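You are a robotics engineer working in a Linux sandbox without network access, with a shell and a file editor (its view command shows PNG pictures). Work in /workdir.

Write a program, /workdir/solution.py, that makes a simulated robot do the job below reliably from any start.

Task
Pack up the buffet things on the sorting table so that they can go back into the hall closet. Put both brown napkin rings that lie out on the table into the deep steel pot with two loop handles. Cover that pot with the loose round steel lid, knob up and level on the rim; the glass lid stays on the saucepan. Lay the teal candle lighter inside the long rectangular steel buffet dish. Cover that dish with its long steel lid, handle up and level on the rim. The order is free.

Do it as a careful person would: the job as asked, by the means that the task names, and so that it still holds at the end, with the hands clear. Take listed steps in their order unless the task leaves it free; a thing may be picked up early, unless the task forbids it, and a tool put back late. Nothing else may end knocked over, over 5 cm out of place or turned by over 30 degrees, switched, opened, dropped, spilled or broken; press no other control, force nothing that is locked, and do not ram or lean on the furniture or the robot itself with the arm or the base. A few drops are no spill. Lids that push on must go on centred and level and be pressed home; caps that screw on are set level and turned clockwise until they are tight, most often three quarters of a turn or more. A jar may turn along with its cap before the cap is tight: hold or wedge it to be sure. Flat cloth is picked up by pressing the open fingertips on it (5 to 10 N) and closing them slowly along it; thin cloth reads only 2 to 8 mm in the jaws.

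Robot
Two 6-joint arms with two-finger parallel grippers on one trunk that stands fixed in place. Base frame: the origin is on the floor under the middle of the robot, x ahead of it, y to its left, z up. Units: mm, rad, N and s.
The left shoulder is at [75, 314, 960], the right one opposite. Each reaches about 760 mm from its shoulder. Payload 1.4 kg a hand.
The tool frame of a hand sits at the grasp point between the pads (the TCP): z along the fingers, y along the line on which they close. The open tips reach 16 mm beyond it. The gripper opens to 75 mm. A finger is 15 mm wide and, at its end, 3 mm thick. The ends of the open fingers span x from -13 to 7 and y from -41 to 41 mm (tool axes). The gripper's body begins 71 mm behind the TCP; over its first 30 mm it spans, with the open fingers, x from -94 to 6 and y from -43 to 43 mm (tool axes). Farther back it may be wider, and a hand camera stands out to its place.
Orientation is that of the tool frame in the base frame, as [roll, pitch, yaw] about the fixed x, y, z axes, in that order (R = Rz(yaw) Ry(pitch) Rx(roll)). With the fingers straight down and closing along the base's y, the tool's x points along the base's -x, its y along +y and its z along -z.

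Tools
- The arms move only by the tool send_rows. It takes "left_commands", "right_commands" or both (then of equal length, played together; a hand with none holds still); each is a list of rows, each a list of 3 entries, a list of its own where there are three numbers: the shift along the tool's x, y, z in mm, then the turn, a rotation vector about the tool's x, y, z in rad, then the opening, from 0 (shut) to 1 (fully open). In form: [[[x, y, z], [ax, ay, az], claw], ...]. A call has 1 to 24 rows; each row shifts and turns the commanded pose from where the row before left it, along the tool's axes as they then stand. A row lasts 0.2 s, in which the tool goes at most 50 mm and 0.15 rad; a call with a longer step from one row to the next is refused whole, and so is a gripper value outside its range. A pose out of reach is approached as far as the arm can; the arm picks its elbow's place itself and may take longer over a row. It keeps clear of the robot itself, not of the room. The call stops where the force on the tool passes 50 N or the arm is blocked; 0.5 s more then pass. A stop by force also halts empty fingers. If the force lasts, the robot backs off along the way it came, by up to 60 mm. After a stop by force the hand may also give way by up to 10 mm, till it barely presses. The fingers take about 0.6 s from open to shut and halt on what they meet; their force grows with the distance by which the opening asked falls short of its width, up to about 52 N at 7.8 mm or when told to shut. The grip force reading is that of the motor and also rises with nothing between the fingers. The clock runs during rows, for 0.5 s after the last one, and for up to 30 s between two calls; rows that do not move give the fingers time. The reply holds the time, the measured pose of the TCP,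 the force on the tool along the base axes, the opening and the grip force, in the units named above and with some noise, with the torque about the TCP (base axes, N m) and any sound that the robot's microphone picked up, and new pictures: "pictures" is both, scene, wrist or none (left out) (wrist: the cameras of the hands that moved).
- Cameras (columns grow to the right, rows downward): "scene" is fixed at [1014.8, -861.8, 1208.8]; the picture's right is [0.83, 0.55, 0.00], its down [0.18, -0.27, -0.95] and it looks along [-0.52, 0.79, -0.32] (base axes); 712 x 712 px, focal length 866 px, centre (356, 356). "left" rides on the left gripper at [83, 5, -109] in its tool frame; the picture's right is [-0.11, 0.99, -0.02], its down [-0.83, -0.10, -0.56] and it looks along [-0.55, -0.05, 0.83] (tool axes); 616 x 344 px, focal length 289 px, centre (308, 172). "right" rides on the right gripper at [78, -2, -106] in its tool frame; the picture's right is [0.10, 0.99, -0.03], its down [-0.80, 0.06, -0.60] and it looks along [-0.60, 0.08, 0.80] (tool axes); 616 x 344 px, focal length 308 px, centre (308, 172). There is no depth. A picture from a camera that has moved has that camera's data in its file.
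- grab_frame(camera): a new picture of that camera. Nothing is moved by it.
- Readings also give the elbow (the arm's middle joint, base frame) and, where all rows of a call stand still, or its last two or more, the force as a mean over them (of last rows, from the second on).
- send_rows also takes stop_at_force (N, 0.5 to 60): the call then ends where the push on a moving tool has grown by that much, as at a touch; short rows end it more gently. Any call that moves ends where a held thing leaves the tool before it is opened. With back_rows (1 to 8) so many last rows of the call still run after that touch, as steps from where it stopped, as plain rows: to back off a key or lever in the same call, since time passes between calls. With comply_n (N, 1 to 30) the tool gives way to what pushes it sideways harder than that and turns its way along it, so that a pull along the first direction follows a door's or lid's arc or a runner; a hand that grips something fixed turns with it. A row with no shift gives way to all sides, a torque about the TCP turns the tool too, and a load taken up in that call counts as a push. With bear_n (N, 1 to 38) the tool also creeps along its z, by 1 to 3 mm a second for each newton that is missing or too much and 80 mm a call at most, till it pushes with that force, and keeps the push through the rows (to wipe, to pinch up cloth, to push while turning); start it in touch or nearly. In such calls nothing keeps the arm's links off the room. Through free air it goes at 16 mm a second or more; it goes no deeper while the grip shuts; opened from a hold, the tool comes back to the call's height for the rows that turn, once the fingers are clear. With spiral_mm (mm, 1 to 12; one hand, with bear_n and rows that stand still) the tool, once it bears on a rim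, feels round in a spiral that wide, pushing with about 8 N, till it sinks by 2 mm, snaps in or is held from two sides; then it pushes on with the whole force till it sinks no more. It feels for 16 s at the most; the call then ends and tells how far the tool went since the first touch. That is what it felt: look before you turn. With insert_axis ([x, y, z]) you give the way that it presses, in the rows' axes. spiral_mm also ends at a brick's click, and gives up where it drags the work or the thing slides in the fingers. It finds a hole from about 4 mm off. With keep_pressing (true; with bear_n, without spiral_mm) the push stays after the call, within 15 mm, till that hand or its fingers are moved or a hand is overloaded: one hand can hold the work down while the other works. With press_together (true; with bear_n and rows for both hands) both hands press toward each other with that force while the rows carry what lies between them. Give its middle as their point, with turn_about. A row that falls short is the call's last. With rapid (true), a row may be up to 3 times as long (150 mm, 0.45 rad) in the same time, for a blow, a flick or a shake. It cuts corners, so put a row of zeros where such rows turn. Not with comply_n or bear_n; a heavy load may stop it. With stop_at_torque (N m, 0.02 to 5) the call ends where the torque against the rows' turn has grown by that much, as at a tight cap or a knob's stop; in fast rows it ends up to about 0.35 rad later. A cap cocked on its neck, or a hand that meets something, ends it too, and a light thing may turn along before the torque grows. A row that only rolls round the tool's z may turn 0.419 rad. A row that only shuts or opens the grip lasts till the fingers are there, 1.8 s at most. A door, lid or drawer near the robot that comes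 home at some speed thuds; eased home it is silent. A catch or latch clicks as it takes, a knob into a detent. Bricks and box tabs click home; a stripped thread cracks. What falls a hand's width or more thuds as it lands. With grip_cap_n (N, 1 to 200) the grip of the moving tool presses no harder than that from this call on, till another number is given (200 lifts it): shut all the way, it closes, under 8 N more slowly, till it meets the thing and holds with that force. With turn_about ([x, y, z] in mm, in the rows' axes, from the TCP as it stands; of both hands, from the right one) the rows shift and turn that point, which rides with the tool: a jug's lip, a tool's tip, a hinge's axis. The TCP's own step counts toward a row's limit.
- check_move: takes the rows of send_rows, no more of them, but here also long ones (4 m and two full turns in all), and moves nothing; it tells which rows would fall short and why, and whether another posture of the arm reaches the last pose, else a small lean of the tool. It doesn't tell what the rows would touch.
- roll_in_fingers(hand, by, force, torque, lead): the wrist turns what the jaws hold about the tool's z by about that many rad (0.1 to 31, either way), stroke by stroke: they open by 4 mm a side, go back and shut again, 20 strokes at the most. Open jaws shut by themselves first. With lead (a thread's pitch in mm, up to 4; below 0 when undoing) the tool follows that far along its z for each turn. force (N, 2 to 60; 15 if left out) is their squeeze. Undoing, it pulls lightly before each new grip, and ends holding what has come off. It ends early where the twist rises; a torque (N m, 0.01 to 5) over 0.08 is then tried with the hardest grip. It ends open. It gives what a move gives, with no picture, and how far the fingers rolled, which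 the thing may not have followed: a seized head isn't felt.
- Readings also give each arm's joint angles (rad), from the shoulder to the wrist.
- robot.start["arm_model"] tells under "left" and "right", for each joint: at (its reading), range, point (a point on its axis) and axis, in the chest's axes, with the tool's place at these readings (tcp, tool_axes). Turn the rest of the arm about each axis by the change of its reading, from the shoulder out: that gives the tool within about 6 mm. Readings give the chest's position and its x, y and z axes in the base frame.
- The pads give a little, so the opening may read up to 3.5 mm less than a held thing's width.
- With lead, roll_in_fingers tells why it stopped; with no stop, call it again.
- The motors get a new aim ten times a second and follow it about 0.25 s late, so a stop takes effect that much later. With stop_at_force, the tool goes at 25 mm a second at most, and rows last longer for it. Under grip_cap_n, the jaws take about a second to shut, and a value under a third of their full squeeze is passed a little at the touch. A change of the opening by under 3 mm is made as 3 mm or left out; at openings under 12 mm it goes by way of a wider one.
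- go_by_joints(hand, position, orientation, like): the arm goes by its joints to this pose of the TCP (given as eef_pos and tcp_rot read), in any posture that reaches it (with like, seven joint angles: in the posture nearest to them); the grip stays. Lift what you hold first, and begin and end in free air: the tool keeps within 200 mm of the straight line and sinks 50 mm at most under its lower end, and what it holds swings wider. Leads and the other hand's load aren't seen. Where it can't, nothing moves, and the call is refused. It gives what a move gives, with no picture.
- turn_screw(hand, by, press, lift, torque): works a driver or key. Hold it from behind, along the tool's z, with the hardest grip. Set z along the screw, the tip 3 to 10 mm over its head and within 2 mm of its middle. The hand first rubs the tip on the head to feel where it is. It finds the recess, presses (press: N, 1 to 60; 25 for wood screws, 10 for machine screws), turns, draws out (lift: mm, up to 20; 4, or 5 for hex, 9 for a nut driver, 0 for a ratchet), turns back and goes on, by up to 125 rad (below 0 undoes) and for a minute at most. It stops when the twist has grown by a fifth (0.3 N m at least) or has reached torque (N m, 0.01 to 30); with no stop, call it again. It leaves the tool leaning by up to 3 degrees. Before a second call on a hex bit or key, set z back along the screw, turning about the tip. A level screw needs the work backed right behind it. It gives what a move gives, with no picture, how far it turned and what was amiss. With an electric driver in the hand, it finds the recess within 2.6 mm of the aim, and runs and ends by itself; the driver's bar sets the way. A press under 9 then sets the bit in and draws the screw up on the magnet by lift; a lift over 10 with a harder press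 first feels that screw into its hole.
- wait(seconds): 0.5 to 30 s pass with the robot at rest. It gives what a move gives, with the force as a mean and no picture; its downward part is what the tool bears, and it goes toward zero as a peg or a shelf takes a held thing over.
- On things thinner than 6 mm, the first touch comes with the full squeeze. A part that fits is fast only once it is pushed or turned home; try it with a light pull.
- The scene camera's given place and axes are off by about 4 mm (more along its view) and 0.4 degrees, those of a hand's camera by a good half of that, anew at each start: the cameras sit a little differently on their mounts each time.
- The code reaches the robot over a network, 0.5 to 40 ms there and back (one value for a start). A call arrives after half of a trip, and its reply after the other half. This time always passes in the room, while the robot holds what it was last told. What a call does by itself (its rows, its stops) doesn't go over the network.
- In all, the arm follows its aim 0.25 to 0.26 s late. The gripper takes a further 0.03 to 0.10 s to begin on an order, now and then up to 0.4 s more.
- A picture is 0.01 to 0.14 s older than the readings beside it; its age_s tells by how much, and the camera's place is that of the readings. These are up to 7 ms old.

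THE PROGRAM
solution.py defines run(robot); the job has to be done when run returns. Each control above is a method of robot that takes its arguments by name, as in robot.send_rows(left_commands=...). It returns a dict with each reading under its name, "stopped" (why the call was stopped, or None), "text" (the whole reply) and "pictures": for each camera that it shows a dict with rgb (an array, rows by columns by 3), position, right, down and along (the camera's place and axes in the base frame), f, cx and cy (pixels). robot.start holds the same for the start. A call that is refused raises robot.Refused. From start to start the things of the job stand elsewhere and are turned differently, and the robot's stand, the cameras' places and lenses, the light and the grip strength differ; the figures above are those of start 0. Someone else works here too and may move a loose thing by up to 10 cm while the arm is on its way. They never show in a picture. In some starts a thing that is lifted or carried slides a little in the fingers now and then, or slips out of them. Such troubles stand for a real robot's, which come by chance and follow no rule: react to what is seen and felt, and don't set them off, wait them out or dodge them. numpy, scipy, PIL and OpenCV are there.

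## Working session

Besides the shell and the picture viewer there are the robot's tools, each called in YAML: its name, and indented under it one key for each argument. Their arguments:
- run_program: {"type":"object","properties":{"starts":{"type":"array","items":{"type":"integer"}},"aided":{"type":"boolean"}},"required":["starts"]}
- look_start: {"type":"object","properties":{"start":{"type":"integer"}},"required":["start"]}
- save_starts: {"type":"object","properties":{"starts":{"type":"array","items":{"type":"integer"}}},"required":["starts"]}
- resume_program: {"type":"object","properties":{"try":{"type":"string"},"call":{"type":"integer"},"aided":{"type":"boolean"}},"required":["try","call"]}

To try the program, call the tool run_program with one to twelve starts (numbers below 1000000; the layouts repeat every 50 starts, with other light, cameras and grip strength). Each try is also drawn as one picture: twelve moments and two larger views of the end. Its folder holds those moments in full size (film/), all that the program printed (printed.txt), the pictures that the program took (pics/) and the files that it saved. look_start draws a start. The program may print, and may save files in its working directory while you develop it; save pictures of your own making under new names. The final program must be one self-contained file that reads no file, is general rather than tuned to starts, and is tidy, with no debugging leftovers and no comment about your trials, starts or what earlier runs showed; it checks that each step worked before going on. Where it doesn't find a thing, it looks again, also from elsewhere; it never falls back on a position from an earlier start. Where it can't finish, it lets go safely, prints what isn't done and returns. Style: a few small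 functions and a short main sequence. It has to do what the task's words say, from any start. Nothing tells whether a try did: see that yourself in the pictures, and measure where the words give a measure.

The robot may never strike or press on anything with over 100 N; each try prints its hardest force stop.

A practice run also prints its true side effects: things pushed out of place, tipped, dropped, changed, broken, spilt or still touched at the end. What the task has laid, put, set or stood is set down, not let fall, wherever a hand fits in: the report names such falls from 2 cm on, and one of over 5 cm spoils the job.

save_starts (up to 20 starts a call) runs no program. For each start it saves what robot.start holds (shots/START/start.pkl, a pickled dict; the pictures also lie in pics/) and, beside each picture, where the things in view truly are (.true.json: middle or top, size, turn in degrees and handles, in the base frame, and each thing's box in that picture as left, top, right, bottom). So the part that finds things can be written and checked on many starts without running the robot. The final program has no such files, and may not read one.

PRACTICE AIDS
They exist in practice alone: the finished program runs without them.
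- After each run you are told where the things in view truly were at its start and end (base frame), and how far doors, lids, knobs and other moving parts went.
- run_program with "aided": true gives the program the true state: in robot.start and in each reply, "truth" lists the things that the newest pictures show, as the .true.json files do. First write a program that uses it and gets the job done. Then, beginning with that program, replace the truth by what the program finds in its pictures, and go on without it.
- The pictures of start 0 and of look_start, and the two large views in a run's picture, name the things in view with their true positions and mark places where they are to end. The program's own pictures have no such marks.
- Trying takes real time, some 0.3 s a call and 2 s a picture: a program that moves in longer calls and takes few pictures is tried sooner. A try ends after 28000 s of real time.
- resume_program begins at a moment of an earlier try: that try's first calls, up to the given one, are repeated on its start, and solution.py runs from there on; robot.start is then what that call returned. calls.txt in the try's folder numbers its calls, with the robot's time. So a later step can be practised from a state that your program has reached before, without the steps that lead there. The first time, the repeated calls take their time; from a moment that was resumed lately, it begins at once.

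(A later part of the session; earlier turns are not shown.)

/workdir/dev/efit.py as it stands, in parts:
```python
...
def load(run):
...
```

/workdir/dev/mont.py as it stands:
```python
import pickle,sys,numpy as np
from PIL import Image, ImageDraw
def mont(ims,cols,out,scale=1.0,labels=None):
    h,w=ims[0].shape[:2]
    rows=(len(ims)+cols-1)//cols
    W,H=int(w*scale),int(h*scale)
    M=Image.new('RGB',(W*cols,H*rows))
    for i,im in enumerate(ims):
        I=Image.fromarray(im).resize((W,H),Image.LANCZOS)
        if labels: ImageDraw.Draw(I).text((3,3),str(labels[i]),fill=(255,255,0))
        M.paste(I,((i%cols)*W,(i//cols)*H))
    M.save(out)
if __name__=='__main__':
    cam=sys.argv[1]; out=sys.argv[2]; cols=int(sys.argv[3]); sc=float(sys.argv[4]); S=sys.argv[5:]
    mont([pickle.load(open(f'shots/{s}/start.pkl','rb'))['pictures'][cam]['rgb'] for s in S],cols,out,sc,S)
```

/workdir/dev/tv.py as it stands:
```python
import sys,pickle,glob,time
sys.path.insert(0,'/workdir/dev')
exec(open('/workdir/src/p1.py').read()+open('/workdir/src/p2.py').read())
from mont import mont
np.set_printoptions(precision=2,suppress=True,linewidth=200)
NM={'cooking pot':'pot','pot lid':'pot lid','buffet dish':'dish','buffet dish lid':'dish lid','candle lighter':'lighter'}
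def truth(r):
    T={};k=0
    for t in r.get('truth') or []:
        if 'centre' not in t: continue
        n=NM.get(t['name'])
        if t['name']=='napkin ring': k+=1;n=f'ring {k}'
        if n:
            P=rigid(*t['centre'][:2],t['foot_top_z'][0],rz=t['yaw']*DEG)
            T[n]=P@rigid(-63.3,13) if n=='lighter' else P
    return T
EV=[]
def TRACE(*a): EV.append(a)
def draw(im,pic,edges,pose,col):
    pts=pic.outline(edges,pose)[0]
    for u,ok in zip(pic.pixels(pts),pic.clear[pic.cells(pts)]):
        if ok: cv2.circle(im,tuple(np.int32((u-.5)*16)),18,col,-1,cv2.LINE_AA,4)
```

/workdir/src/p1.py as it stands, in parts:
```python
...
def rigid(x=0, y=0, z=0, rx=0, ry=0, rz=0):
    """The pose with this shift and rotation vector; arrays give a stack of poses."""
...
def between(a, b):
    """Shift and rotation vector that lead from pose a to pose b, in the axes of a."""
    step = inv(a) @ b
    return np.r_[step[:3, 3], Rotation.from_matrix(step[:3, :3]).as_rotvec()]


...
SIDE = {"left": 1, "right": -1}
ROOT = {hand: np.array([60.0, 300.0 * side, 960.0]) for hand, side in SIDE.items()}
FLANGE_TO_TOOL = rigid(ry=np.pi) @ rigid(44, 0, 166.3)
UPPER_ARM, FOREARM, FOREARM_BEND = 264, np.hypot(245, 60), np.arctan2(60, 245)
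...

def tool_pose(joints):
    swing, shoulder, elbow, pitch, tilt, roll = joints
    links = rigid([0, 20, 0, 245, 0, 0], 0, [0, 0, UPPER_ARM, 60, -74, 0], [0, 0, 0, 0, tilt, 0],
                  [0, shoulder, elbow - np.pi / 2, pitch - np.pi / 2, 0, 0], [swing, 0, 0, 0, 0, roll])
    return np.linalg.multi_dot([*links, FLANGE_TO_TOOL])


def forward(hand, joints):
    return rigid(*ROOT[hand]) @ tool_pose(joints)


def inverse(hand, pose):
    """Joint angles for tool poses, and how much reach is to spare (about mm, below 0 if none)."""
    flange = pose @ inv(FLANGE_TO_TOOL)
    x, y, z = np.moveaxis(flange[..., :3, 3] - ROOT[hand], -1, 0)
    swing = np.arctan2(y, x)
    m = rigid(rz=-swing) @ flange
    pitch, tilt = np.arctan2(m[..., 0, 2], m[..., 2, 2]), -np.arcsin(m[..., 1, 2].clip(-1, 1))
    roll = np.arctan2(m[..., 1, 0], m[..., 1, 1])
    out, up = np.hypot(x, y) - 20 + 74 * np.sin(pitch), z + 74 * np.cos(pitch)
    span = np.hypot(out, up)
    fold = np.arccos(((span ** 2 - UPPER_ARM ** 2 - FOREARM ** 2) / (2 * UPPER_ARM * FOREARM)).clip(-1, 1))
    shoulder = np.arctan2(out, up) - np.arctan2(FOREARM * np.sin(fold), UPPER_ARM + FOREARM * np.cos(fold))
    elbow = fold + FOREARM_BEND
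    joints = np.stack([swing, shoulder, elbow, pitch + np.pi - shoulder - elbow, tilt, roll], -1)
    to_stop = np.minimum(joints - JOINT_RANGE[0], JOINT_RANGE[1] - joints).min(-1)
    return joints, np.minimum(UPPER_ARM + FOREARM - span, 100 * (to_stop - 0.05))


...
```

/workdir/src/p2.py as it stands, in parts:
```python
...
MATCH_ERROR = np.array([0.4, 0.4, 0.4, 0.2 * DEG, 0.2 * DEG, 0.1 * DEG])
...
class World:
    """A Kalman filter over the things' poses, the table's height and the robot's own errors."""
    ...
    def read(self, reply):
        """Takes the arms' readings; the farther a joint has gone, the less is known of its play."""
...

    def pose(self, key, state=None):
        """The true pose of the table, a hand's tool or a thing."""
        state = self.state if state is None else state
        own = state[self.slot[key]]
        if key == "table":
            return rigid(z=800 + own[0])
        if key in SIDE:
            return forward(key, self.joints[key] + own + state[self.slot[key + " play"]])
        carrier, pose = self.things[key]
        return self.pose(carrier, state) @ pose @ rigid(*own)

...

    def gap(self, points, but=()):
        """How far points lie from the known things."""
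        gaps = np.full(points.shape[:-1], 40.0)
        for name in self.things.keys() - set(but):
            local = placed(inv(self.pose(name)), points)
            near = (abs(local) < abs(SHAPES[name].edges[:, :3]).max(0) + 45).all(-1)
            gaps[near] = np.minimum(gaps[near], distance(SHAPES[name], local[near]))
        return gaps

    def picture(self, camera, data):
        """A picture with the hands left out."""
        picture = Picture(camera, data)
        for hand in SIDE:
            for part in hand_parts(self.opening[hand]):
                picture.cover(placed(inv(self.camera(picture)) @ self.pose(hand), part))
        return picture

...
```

View /workdir/start0/pics/000_scene.png

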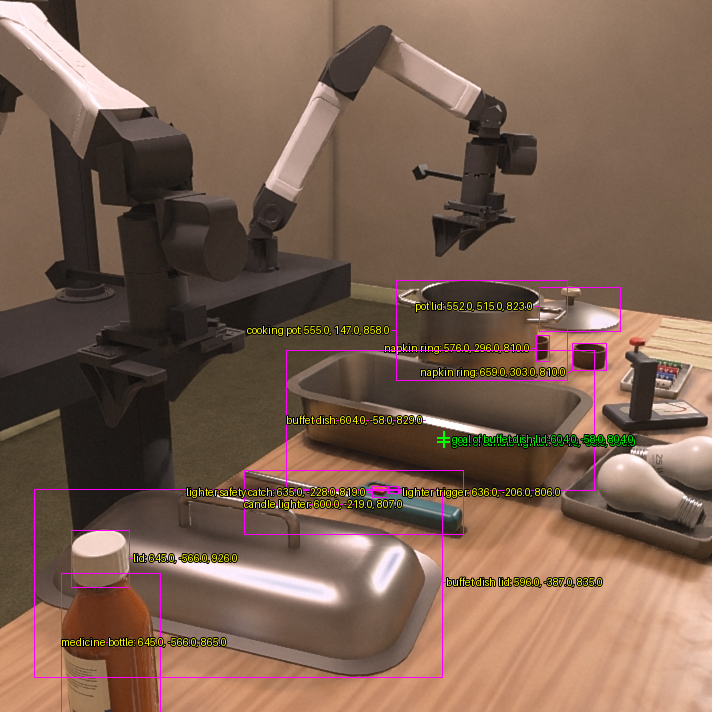

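View /workdir/dev/m1.png

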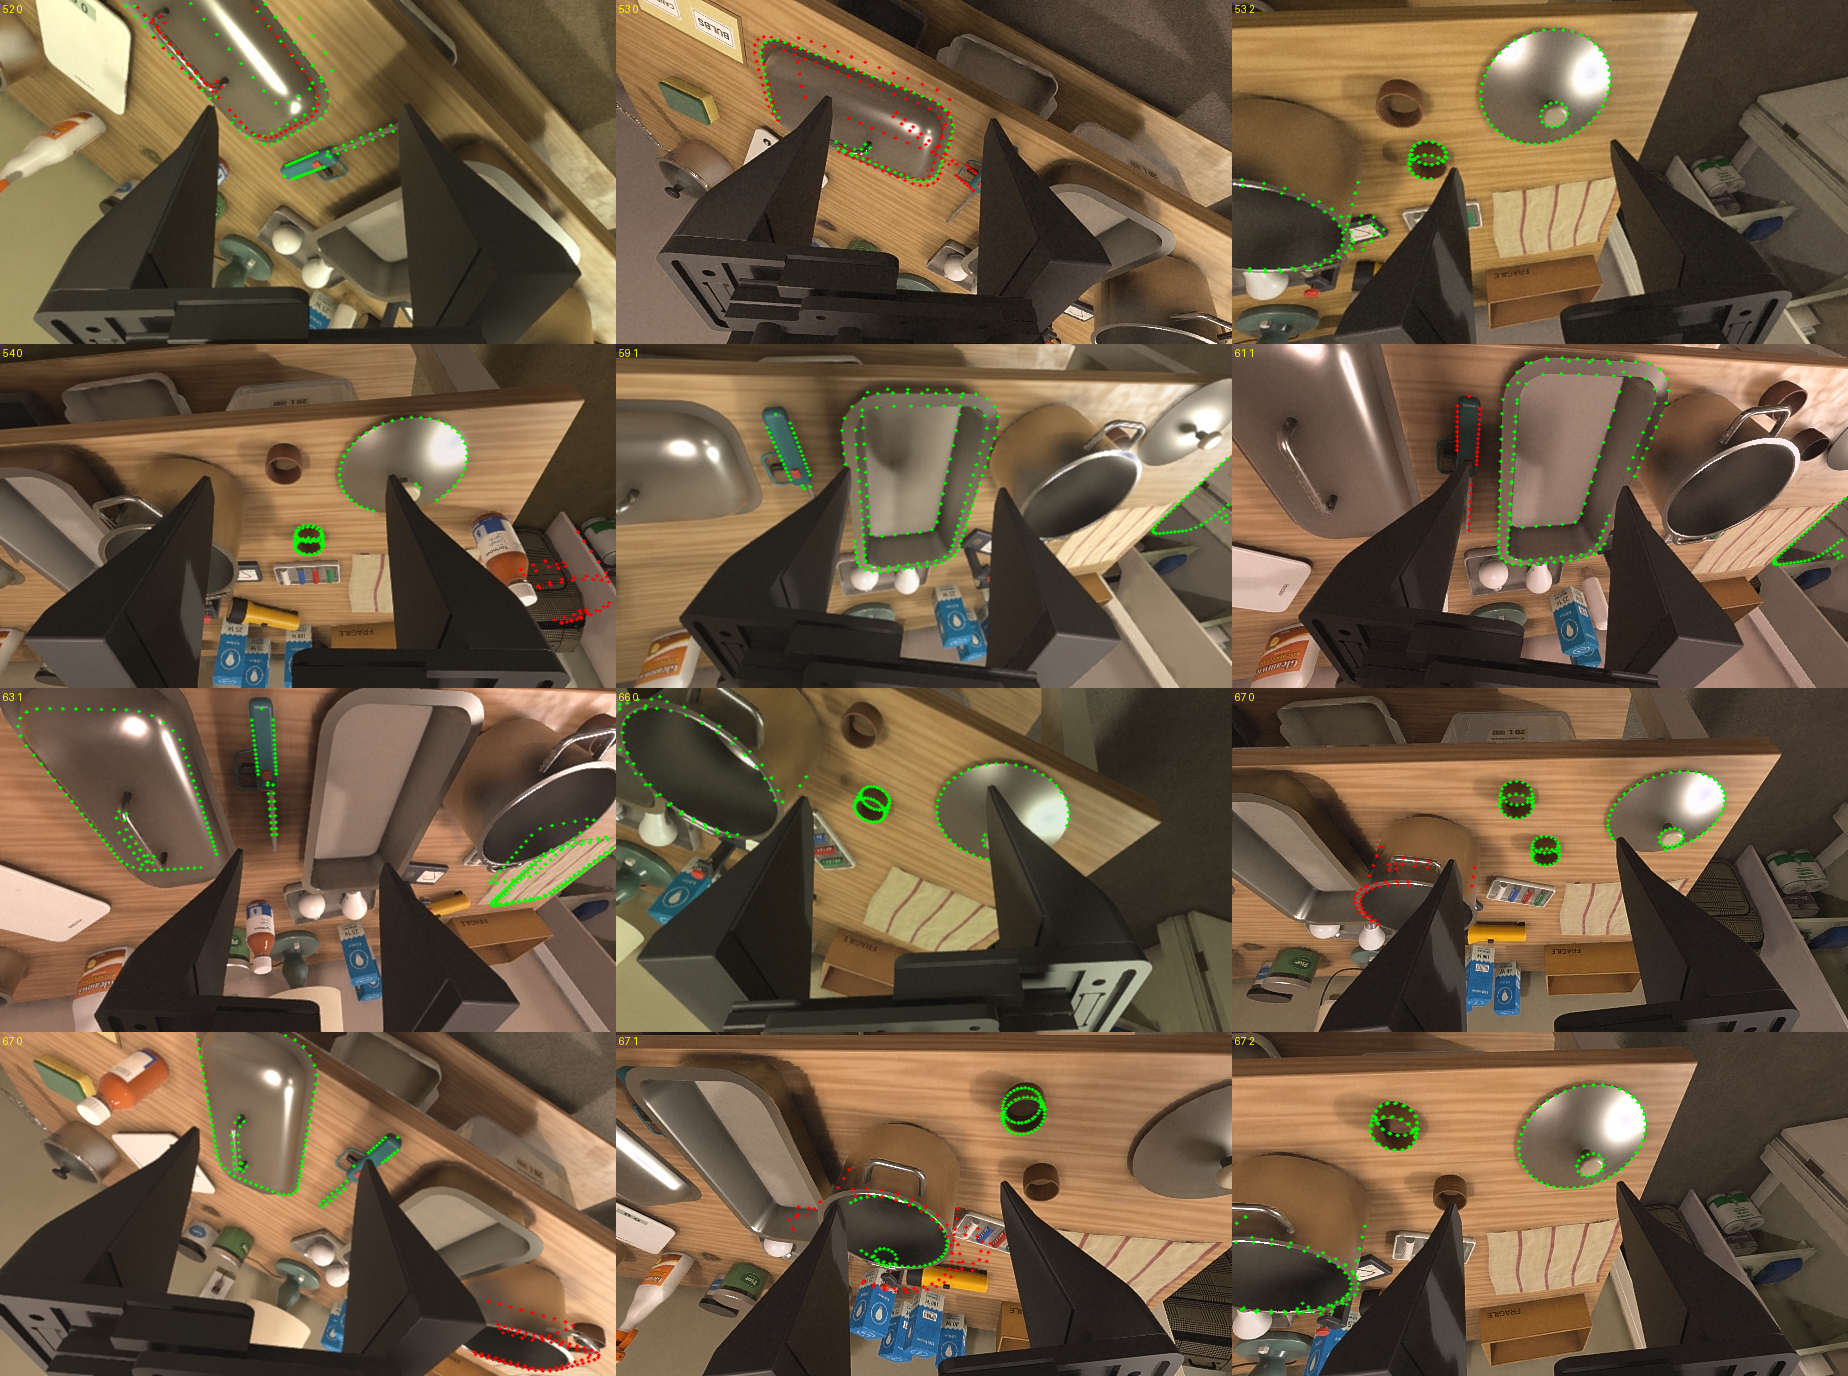

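```bash
cd /workdir && python - <<'EOF'
import re
s=open('src/p1.py').read()
s=s.replace('''    return np.r_[step[:3, 3], Rotation.from_matrix(step[:3, :3]).as_rotvec()]''','''    turn = Rotation.from_matrix(step[..., :3, :3].reshape(-1, 3, 3)).as_rotvec()
    return np.concatenate([step[..., :3, 3], turn.reshape(step.shape[:-2] + (3,))], -1)''')
a=s.index('def tool_pose');b=s.index('def inverse')
s=s[:a]+'''def forward(hand, joints):
    swing, shoulder, elbow, pitch, tilt, roll = np.moveaxis(joints, -1, 0)
    return (rigid(*ROOT[hand], rz=swing) @ rigid(20, ry=shoulder) @ rigid(z=UPPER_ARM, ry=elbow - np.pi / 2)
            @ rigid(245, 0, 60, ry=pitch - np.pi / 2) @ rigid(z=-74, rx=tilt) @ rigid(rz=roll) @ FLANGE_TO_TOOL)


'''+s[b:]
open('src/p1.py','w').write(s)
s=open('src/p2.py').read()
a=s.index('    def pose(self, key');b=s.index('    def gap(self')
s=s[:a]+'''    def posture(self, hand, state=None):
        """The true joint angles of an arm."""
        state = self.state if state is None else state
        return self.joints[hand] + state[..., self.slot[hand]] + state[..., self.slot[hand + " play"]]

    def pose(self, key, state=None):
        """The true pose of the table, a hand's tool or a thing."""
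        own = (self.state if state is None else state).T[self.slot[key]]
        if key == "table":
            return rigid(z=800 + own[0])
        if key in SIDE:
            return forward(key, self.posture(key, state))
        carrier, pose = self.things[key]
        return self.pose(carrier, state) @ pose @ rigid(*own)

    def camera(self, picture, state=None):
        hand, pose = picture.camera, picture.pose
        if hand in SIDE:
            pose = self.pose(hand, state) @ inv(forward(hand, self.joints[hand])) @ pose
        return pose @ rigid(*(self.state if state is None else state).T[self.slot[picture.camera + " camera"]])

    def predict(self, picture, name):
        """Where the thing's nominal shape should seem to be, the slopes of that, and its covariance."""
        states = self.state + 1e-4 * np.eye(len(self.state) + 1, len(self.state))
        poses = inv(self.camera(picture, states)) @ self.pose(name, states)
        poses[:, :3, 3] /= 1 + states[:, self.slot[name + " size"]]
        slopes = between(poses[-1], poses[:-1]).T / 1e-4
        return poses[-1], slopes, slopes @ self.doubt @ slopes.T + np.diag(MATCH_ERROR ** 2)

'''+s[b:]
open('src/p2.py','w').write(s)
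EOF
cat dev/t1.py; time python dev/t1.py 2>&1 | tail -22; cat runs/004_start52/calls.txt | cut -c1-200; python - <<'EOF'
import sys; sys.path.insert(0,'/workdir/dev')
from tv import *
L=pickle.load(open('/workdir/runs/004_start52/log.pkl','rb'))
print(L[1]['text'][:1500])
for r in L:
    W=World();W.read(r);print(W.joints)
EOF
```

```text
from tv import *
import collections
ST=collections.defaultdict(list);ims=[]
for run in sorted(glob.glob('runs/004_*')):
    L=pickle.load(open(run+'/log.pkl','rb'));T=truth(L[1]);W=World();t0=time.time();out=''
    for n in T: W.put(n,'table',rigid(z=800-T[n][2,3])@T[n],LYING*[.1,.1,1,1,1,.2])
    for r in L[1:]:
        W.read(r)
        for cam in('scene','left','right') if r is L[1] else ('left','right'):
            pic=W.picture(cam,r['pictures'][cam]);im=r['pictures'][cam]['rgb'].copy();bad=0
            for n in SHAPES:
                EV.clear();o=W.observe(pic,n)
                if o is None: continue
                _,_,_,_,edges,exp,pose,lk,su=EV[-1];draw(im,pic,edges,pose,(0,255,0) if o else (255,0,0))
                c=pic.cells(placed(pose,SHAPES[n].face));ok=pic.clear[c]>0
                if ok.any(): ST[n[:4] if n.startswith('ring') else n,cam=='scene'].append(np.r_[lk,su,np.median(pic.tint[c][ok],0)])
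                if not o: out+=f' {cam[0]}:{n}:{lk:.2f}/{su:.0f}';bad=1
            if bad and cam!='scene': im[pic.clear==0]//=2;ims.append(im)
    print(run[-2:],round(time.time()-t0),'table %.1f'%(W.pose('table')[2,3]-T['pot'][2,3]),W.state[W.slot['left']]/DEG,out)
for k,v in sorted(ST.items()): print(k,len(v),*[np.quantile(np.array(v)[:,j],[.03,.2,.5,.97]) for j in range(5)])
mont(ims[:12],3,'dev/m1.png')
54 1 table -0.6 [-0.1   0.45  0.11  0.79  0.11  1.03]  l:pot:0.20/0 r:dish lid:0.37/3
55 1 table 1.5 [ 0.51  1.73 -1.03  3.77 -0.76 -0.88]  r:ring 2:0.25/2
57 1 table -3.3 [ 0.44  0.04  1.19 -0.45 -0.87  2.29]  l:pot:0.39/1
59 1 table -0.1 [ 0.03 -0.57  0.19  0.29  0.04 -0.58]  l:pot:0.35/1
61 1 table -0.6 [-0.08 -0.62  0.23  0.07 -0.22 -1.25]  r:ring 2:0.32/4 r:dish lid:0.42/2 r:lighter:0.36/0
63 1 table 0.2 [-0.49  1.49 -0.1   1.97 -0.42 -3.35]  l:pot:0.38/3
64 1 table 5.8 [ 0.8  -1.62 -0.29 -0.52 -2.28  0.73]  l:pot:0.35/0
66 1 table 1.6 [ 0.24 -1.06 -0.22  0.46  0.58  2.49]  r:lighter:0.38/0
67 1 table 9.5 [-0.08 -0.88 -0.99  0.05  0.21 -0.98]  s:dish lid:0.28/0 l:pot:0.37/2
68 1 table -1.8 [ 0.36 -0.5   0.94 -1.07 -1.26 -0.12] 
('dish', False) 55 [0.47 0.59 0.66 0.74] [0.26 0.86 2.28 7.88] [-0.44 -0.35 -0.26  0.06] [-0.47 -0.41 -0.35 -0.28] [-0.19 -0.17 -0.15 -0.1 ]
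('dish', True) 12 [0.53 0.6  0.73 0.79] [0.23 0.3  0.5  1.21] [-0.65 -0.51 -0.35  0.1 ] [-0.45 -0.37 -0.34 -0.22] [-0.18 -0.16 -0.13 -0.11]
('dish lid', False) 37 [0.42 0.57 0.7  0.77] [0.25 0.52 1.27 5.53] [-0.31 -0.27 -0.23 -0.13] [-0.38 -0.31 -0.27 -0.22] [-0.14 -0.13 -0.11 -0.08]
('dish lid', True) 12 [0.36 0.55 0.62 0.76] [0.14 0.25 0.47 2.02] [-0.37 -0.33 -0.31 -0.25] [-0.31 -0.26 -0.23 -0.13] [-0.12 -0.11 -0.08 -0.06]
('lighter', False) 34 [0.38 0.67 0.77 0.85] [0.03 0.14 0.42 2.99] [-0.99 -0.58 -0.32 -0.17] [-1.24 -1.15 -1.06 -0.68] [-0.94 -0.78 -0.74 -0.45]
('lighter', True) 1 [0.49 0.49 0.49 0.49] [1.63 1.63 1.63 1.63] [-0.29 -0.29 -0.29 -0.29] [-1.04 -1.04 -1.04 -1.04] [-0.73 -0.73 -0.73 -0.73]
('pot', False) 53 [0.35 0.43 0.53 0.63] [0.26 0.98 1.53 6.7 ] [-1.22 -0.89 -0.81 -0.6 ] [-0.51 -0.43 -0.38 -0.28] [-0.2  -0.18 -0.16 -0.1 ]
('pot', True) 12 [0.49 0.56 0.62 0.64] [1.21 1.59 2.11 3.43] [-1.03 -0.97 -0.86 -0.79] [-0.46 -0.42 -0.35 -0.26] [-0.19 -0.17 -0.15 -0.12]
('pot lid', False) 38 [0.6  0.72 0.78 0.87] [0.14 0.32 1.33 5.49] [-0.29 -0.21 -0.14  0.17] [-0.48 -0.42 -0.36 -0.24] [-0.2  -0.16 -0.14 -0.09]
('pot lid', True) 12 [0.66 0.77 0.82 0.89] [0.22 0.26 0.55 1.61] [-0.45 -0.44 -0.37 -0.09] [-0.32 -0.3  -0.26 -0.19] [-0.13 -0.12 -0.1  -0.08]
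('ring', False) 70 [0.42 0.55 0.64 0.75] [0.04 0.13 0.39 4.  ] [-1.11 -0.89 -0.81 -0.67] [-0.05  0.06  0.1   0.28] [0.05 0.1  0.14 0.2 ]
('ring', True) 24 [0.53 0.59 0.65 0.77] [0.04 0.09 0.31 3.07] [-1.   -0.77 -0.74 -0.64] [0.09 0.11 0.21 0.34] [0.14 0.14 0.15 0.21]
1 1.7 s send_rows
2 2.8 s go_by_joints
3 3.8 s go_by_joints
4 4.5 s send_rows
5 5.5 s go_by_joints
6 6.5 s go_by_joints
7 7.2 s send_rows
8 8.2 s go_by_joints
9 9.2 s go_by_joints
10 9.9 s send_rows
time: 4.5
left_eef_pos: [307.4, 299.3, 1072.5]
left_tcp_rot: [-3.129, 0.302, -3.042]
left_contact_force: [1.0, 0.4, 1.4]
left_mean force: [0.61, 0.62, 2.24]
left_ft_torque: [0.0, 0.04, -0.06]
left_opening: 74.9
left_finger_force: 0.0
left_joint angles: [-0.003, -0.14, 0.0, 1.569, 1.408, 1.587, 0.091]
left_elbow: [43.0, 300.1, 1221.1]
right_eef_pos: [294.5, -291.6, 1054.1]
right_tcp_rot: [-2.677, 0.026, -2.588]
right_contact_force: [2.4, 1.0, 2.0]
right_mean force: [2.11, 0.77, 1.38]
right_ft_torque: [0.08, -0.03, -0.03]
right_opening: 74.9
right_finger_force: 0.1
right_joint angles: [0.386, -0.101, 0.0, 1.693, 1.44, 2.025, -0.188]
right_elbow: [54.2, -301.9, 1222.9]
left joints allow a turn about the tool's z of: [2.269, -2.094]
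right joints allow a turn about the tool's z of: [2.443, -1.92]
chest position: [0.2, 0.1, 960.0]
chest axes: [[1.0, 0.0, 0.0], [0.0, 1.0, 0.0], [0.0, 0.0, 1.0]]
{'left': array([ 0.01,  0.47,  1.63,  1.05, -0.01, -0.01]), 'right': array([-0.  ,  0.47,  1.63,  1.05,  0.  ,  0.01])}
{'left': array([ 0.  , -0.14,  1.57,  1.41,  0.02,  0.09]), 'right': array([ 0.38, -0.1 ,  1.69,  1.44, -0.45,  0.19])}
{'left': array([-0.17,  0.2 ,  1.32,  1.32, -0.12,  0.26]), 'right': array([ 0.2 ,  0.3 ,  1.24,  1.46,  0.14, -0.17])}
{'left': array([ 0.19,  0.19,  1.35,  1.32,  0.12, -0.08]), 'right': array([-0.17,  0.28,  1.3 ,  1.45, -0.15,  0.13])}
real	0m15.963s
user	0m15.826s
sys	0m0.216s
```

```bash
cd /workdir && rm dev/all.pkl; df -h . | tail -1; ls runs/004_start52 runs/004_start52/pics runs/004_start52/film; du -sh runs/004_start52/*; python - <<'EOF'
import sys; sys.path.insert(0,'/workdir/dev')
from tv import *
from PIL import Image
L=pickle.load(open('/workdir/runs/004_start52/log.pkl','rb'))
print({k:v for k,v in L[1]['pictures']['left'].items() if k!='rgb'})
for t in L[1]['truth']:
    if t['name'] in NM or 'ring' in t['name'] or 'lighter' in t['name']: print(t)
for f in sorted(glob.glob('runs/004_start52/pics/*left*'))[:4]:
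    if f.endswith(('png','jpg')): print(f,np.abs(np.array(Image.open(f).convert('RGB')).astype(int)-L[1]['pictures']['left']['rgb']).mean())
EOF
```

```text
/dev/vda        252G  1.8G   80G   3% /
runs/004_start52:
calls.txt
film
film.png
log.pkl
pics
printed.txt
solution.py

runs/004_start52/film:
00_0s.png
01_0s.png
02_4s.png
03_4s.png
04_4s.png
05_7s.png
06_7s.png
07_10s.png
08_10s.png
09_10s.png
10_10s.png
11_10s.png

runs/004_start52/pics:
000_left.json
000_left.png
000_right.json
000_right.png
000_scene.json
000_scene.png
004_left.json
004_left.png
004_right.json
004_right.png
004_scene.json
004_scene.png
007_left.json
007_left.png
007_right.json
007_right.png
007_scene.json
007_scene.png
010_left.json
010_left.png
010_right.json
010_right.png
010_scene.json
010_scene.png
4.0K	runs/004_start52/calls.txt
2.3M	runs/004_start52/film
828K	runs/004_start52/film.png
11M	runs/004_start52/log.pkl
5.7M	runs/004_start52/pics
0	runs/004_start52/printed.txt
4.0K	runs/004_start52/solution.py
{'position': array([ 199.3,  300.4, 1151.5]), 'right': array([ 0.,  1., -0.]), 'down': array([0.63, 0.  , 0.77]), 'along': array([ 0.77, -0.01, -0.63]), 'f': 305.0, 'cx': 308.0, 'cy': 172.0, 'age_s': 0.043}
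{'name': 'napkin ring', 'centre': [521.0, 232.0, 818.0], 'size': [49.0, 49.0, 27.0], 'yaw': 51.0, 'tilt': 180, 'foot_top_z': [804.0, 831.0]}
{'name': 'napkin ring', 'centre': [592.0, 255.0, 818.0], 'size': [49.0, 49.0, 27.0], 'yaw': 91.0, 'tilt': 0, 'foot_top_z': [804.0, 831.0]}
{'name': 'pot lid', 'centre': [592.0, 421.0, 830.0], 'size': [166.0, 166.0, 52.0], 'yaw': 94.0, 'tilt': 0, 'foot_top_z': [804.0, 856.0], 'handles': [[592.0, 421.0, 849.0]]}
{'name': 'cooking pot', 'centre': [531.0, 108.0, 865.0], 'size': [229.0, 152.0, 122.0], 'yaw': -2.0, 'tilt': 0, 'foot_top_z': [804.0, 926.0]}
{'name': 'candle lighter', 'centre': [532.0, -227.0, 814.0], 'size': [230.0, 52.0, 20.0], 'yaw': 162.0, 'tilt': 0, 'foot_top_z': [804.0, 824.0]}
{'name': 'buffet dish', 'top': [524.0, -90.0, 807.0], 'size': [265.0, 116.0], 'yaw': -5.0}
{'name': 'buffet dish lid', 'centre': [509.0, -457.0, 842.0], 'size': [321.0, 172.0, 77.0], 'yaw': 74.0, 'tilt': 0, 'foot_top_z': [804.0, 881.0], 'handles': [[509.0, -457.0, 874.0]]}
{'name': 'buffet dish', 'centre': [524.0, -90.0, 836.0], 'size': [325.0, 176.0, 65.0], 'yaw': -5.0, 'tilt': 0, 'foot_top_z': [804.0, 869.0], 'handles': [[370.0, -76.0, 869.0], [679.0, -103.0, 869.0]]}
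{'name': 'lighter safety catch', 'centre': [559.0, -250.0, 826.0], 'handles': [[559.0, -250.0, 828.0]], 'moves': 'slides', 'axis': [-0.95, 0.31, 0.0], 'now': 0.0, 'shut_open': [0.0, 8.0]}
{'name': 'lighter trigger', 'centre': [569.0, -231.0, 814.0], 'handles': [[566.0, -229.0, 814.0]], 'moves': 'slides', 'axis': [0.95, -0.31, 0.0], 'now': -0.0, 'shut_open': [0.0, 8.0]}
runs/004_start52/pics/000_left.png 36.960565476190474
runs/004_start52/pics/004_left.png 0.0
```

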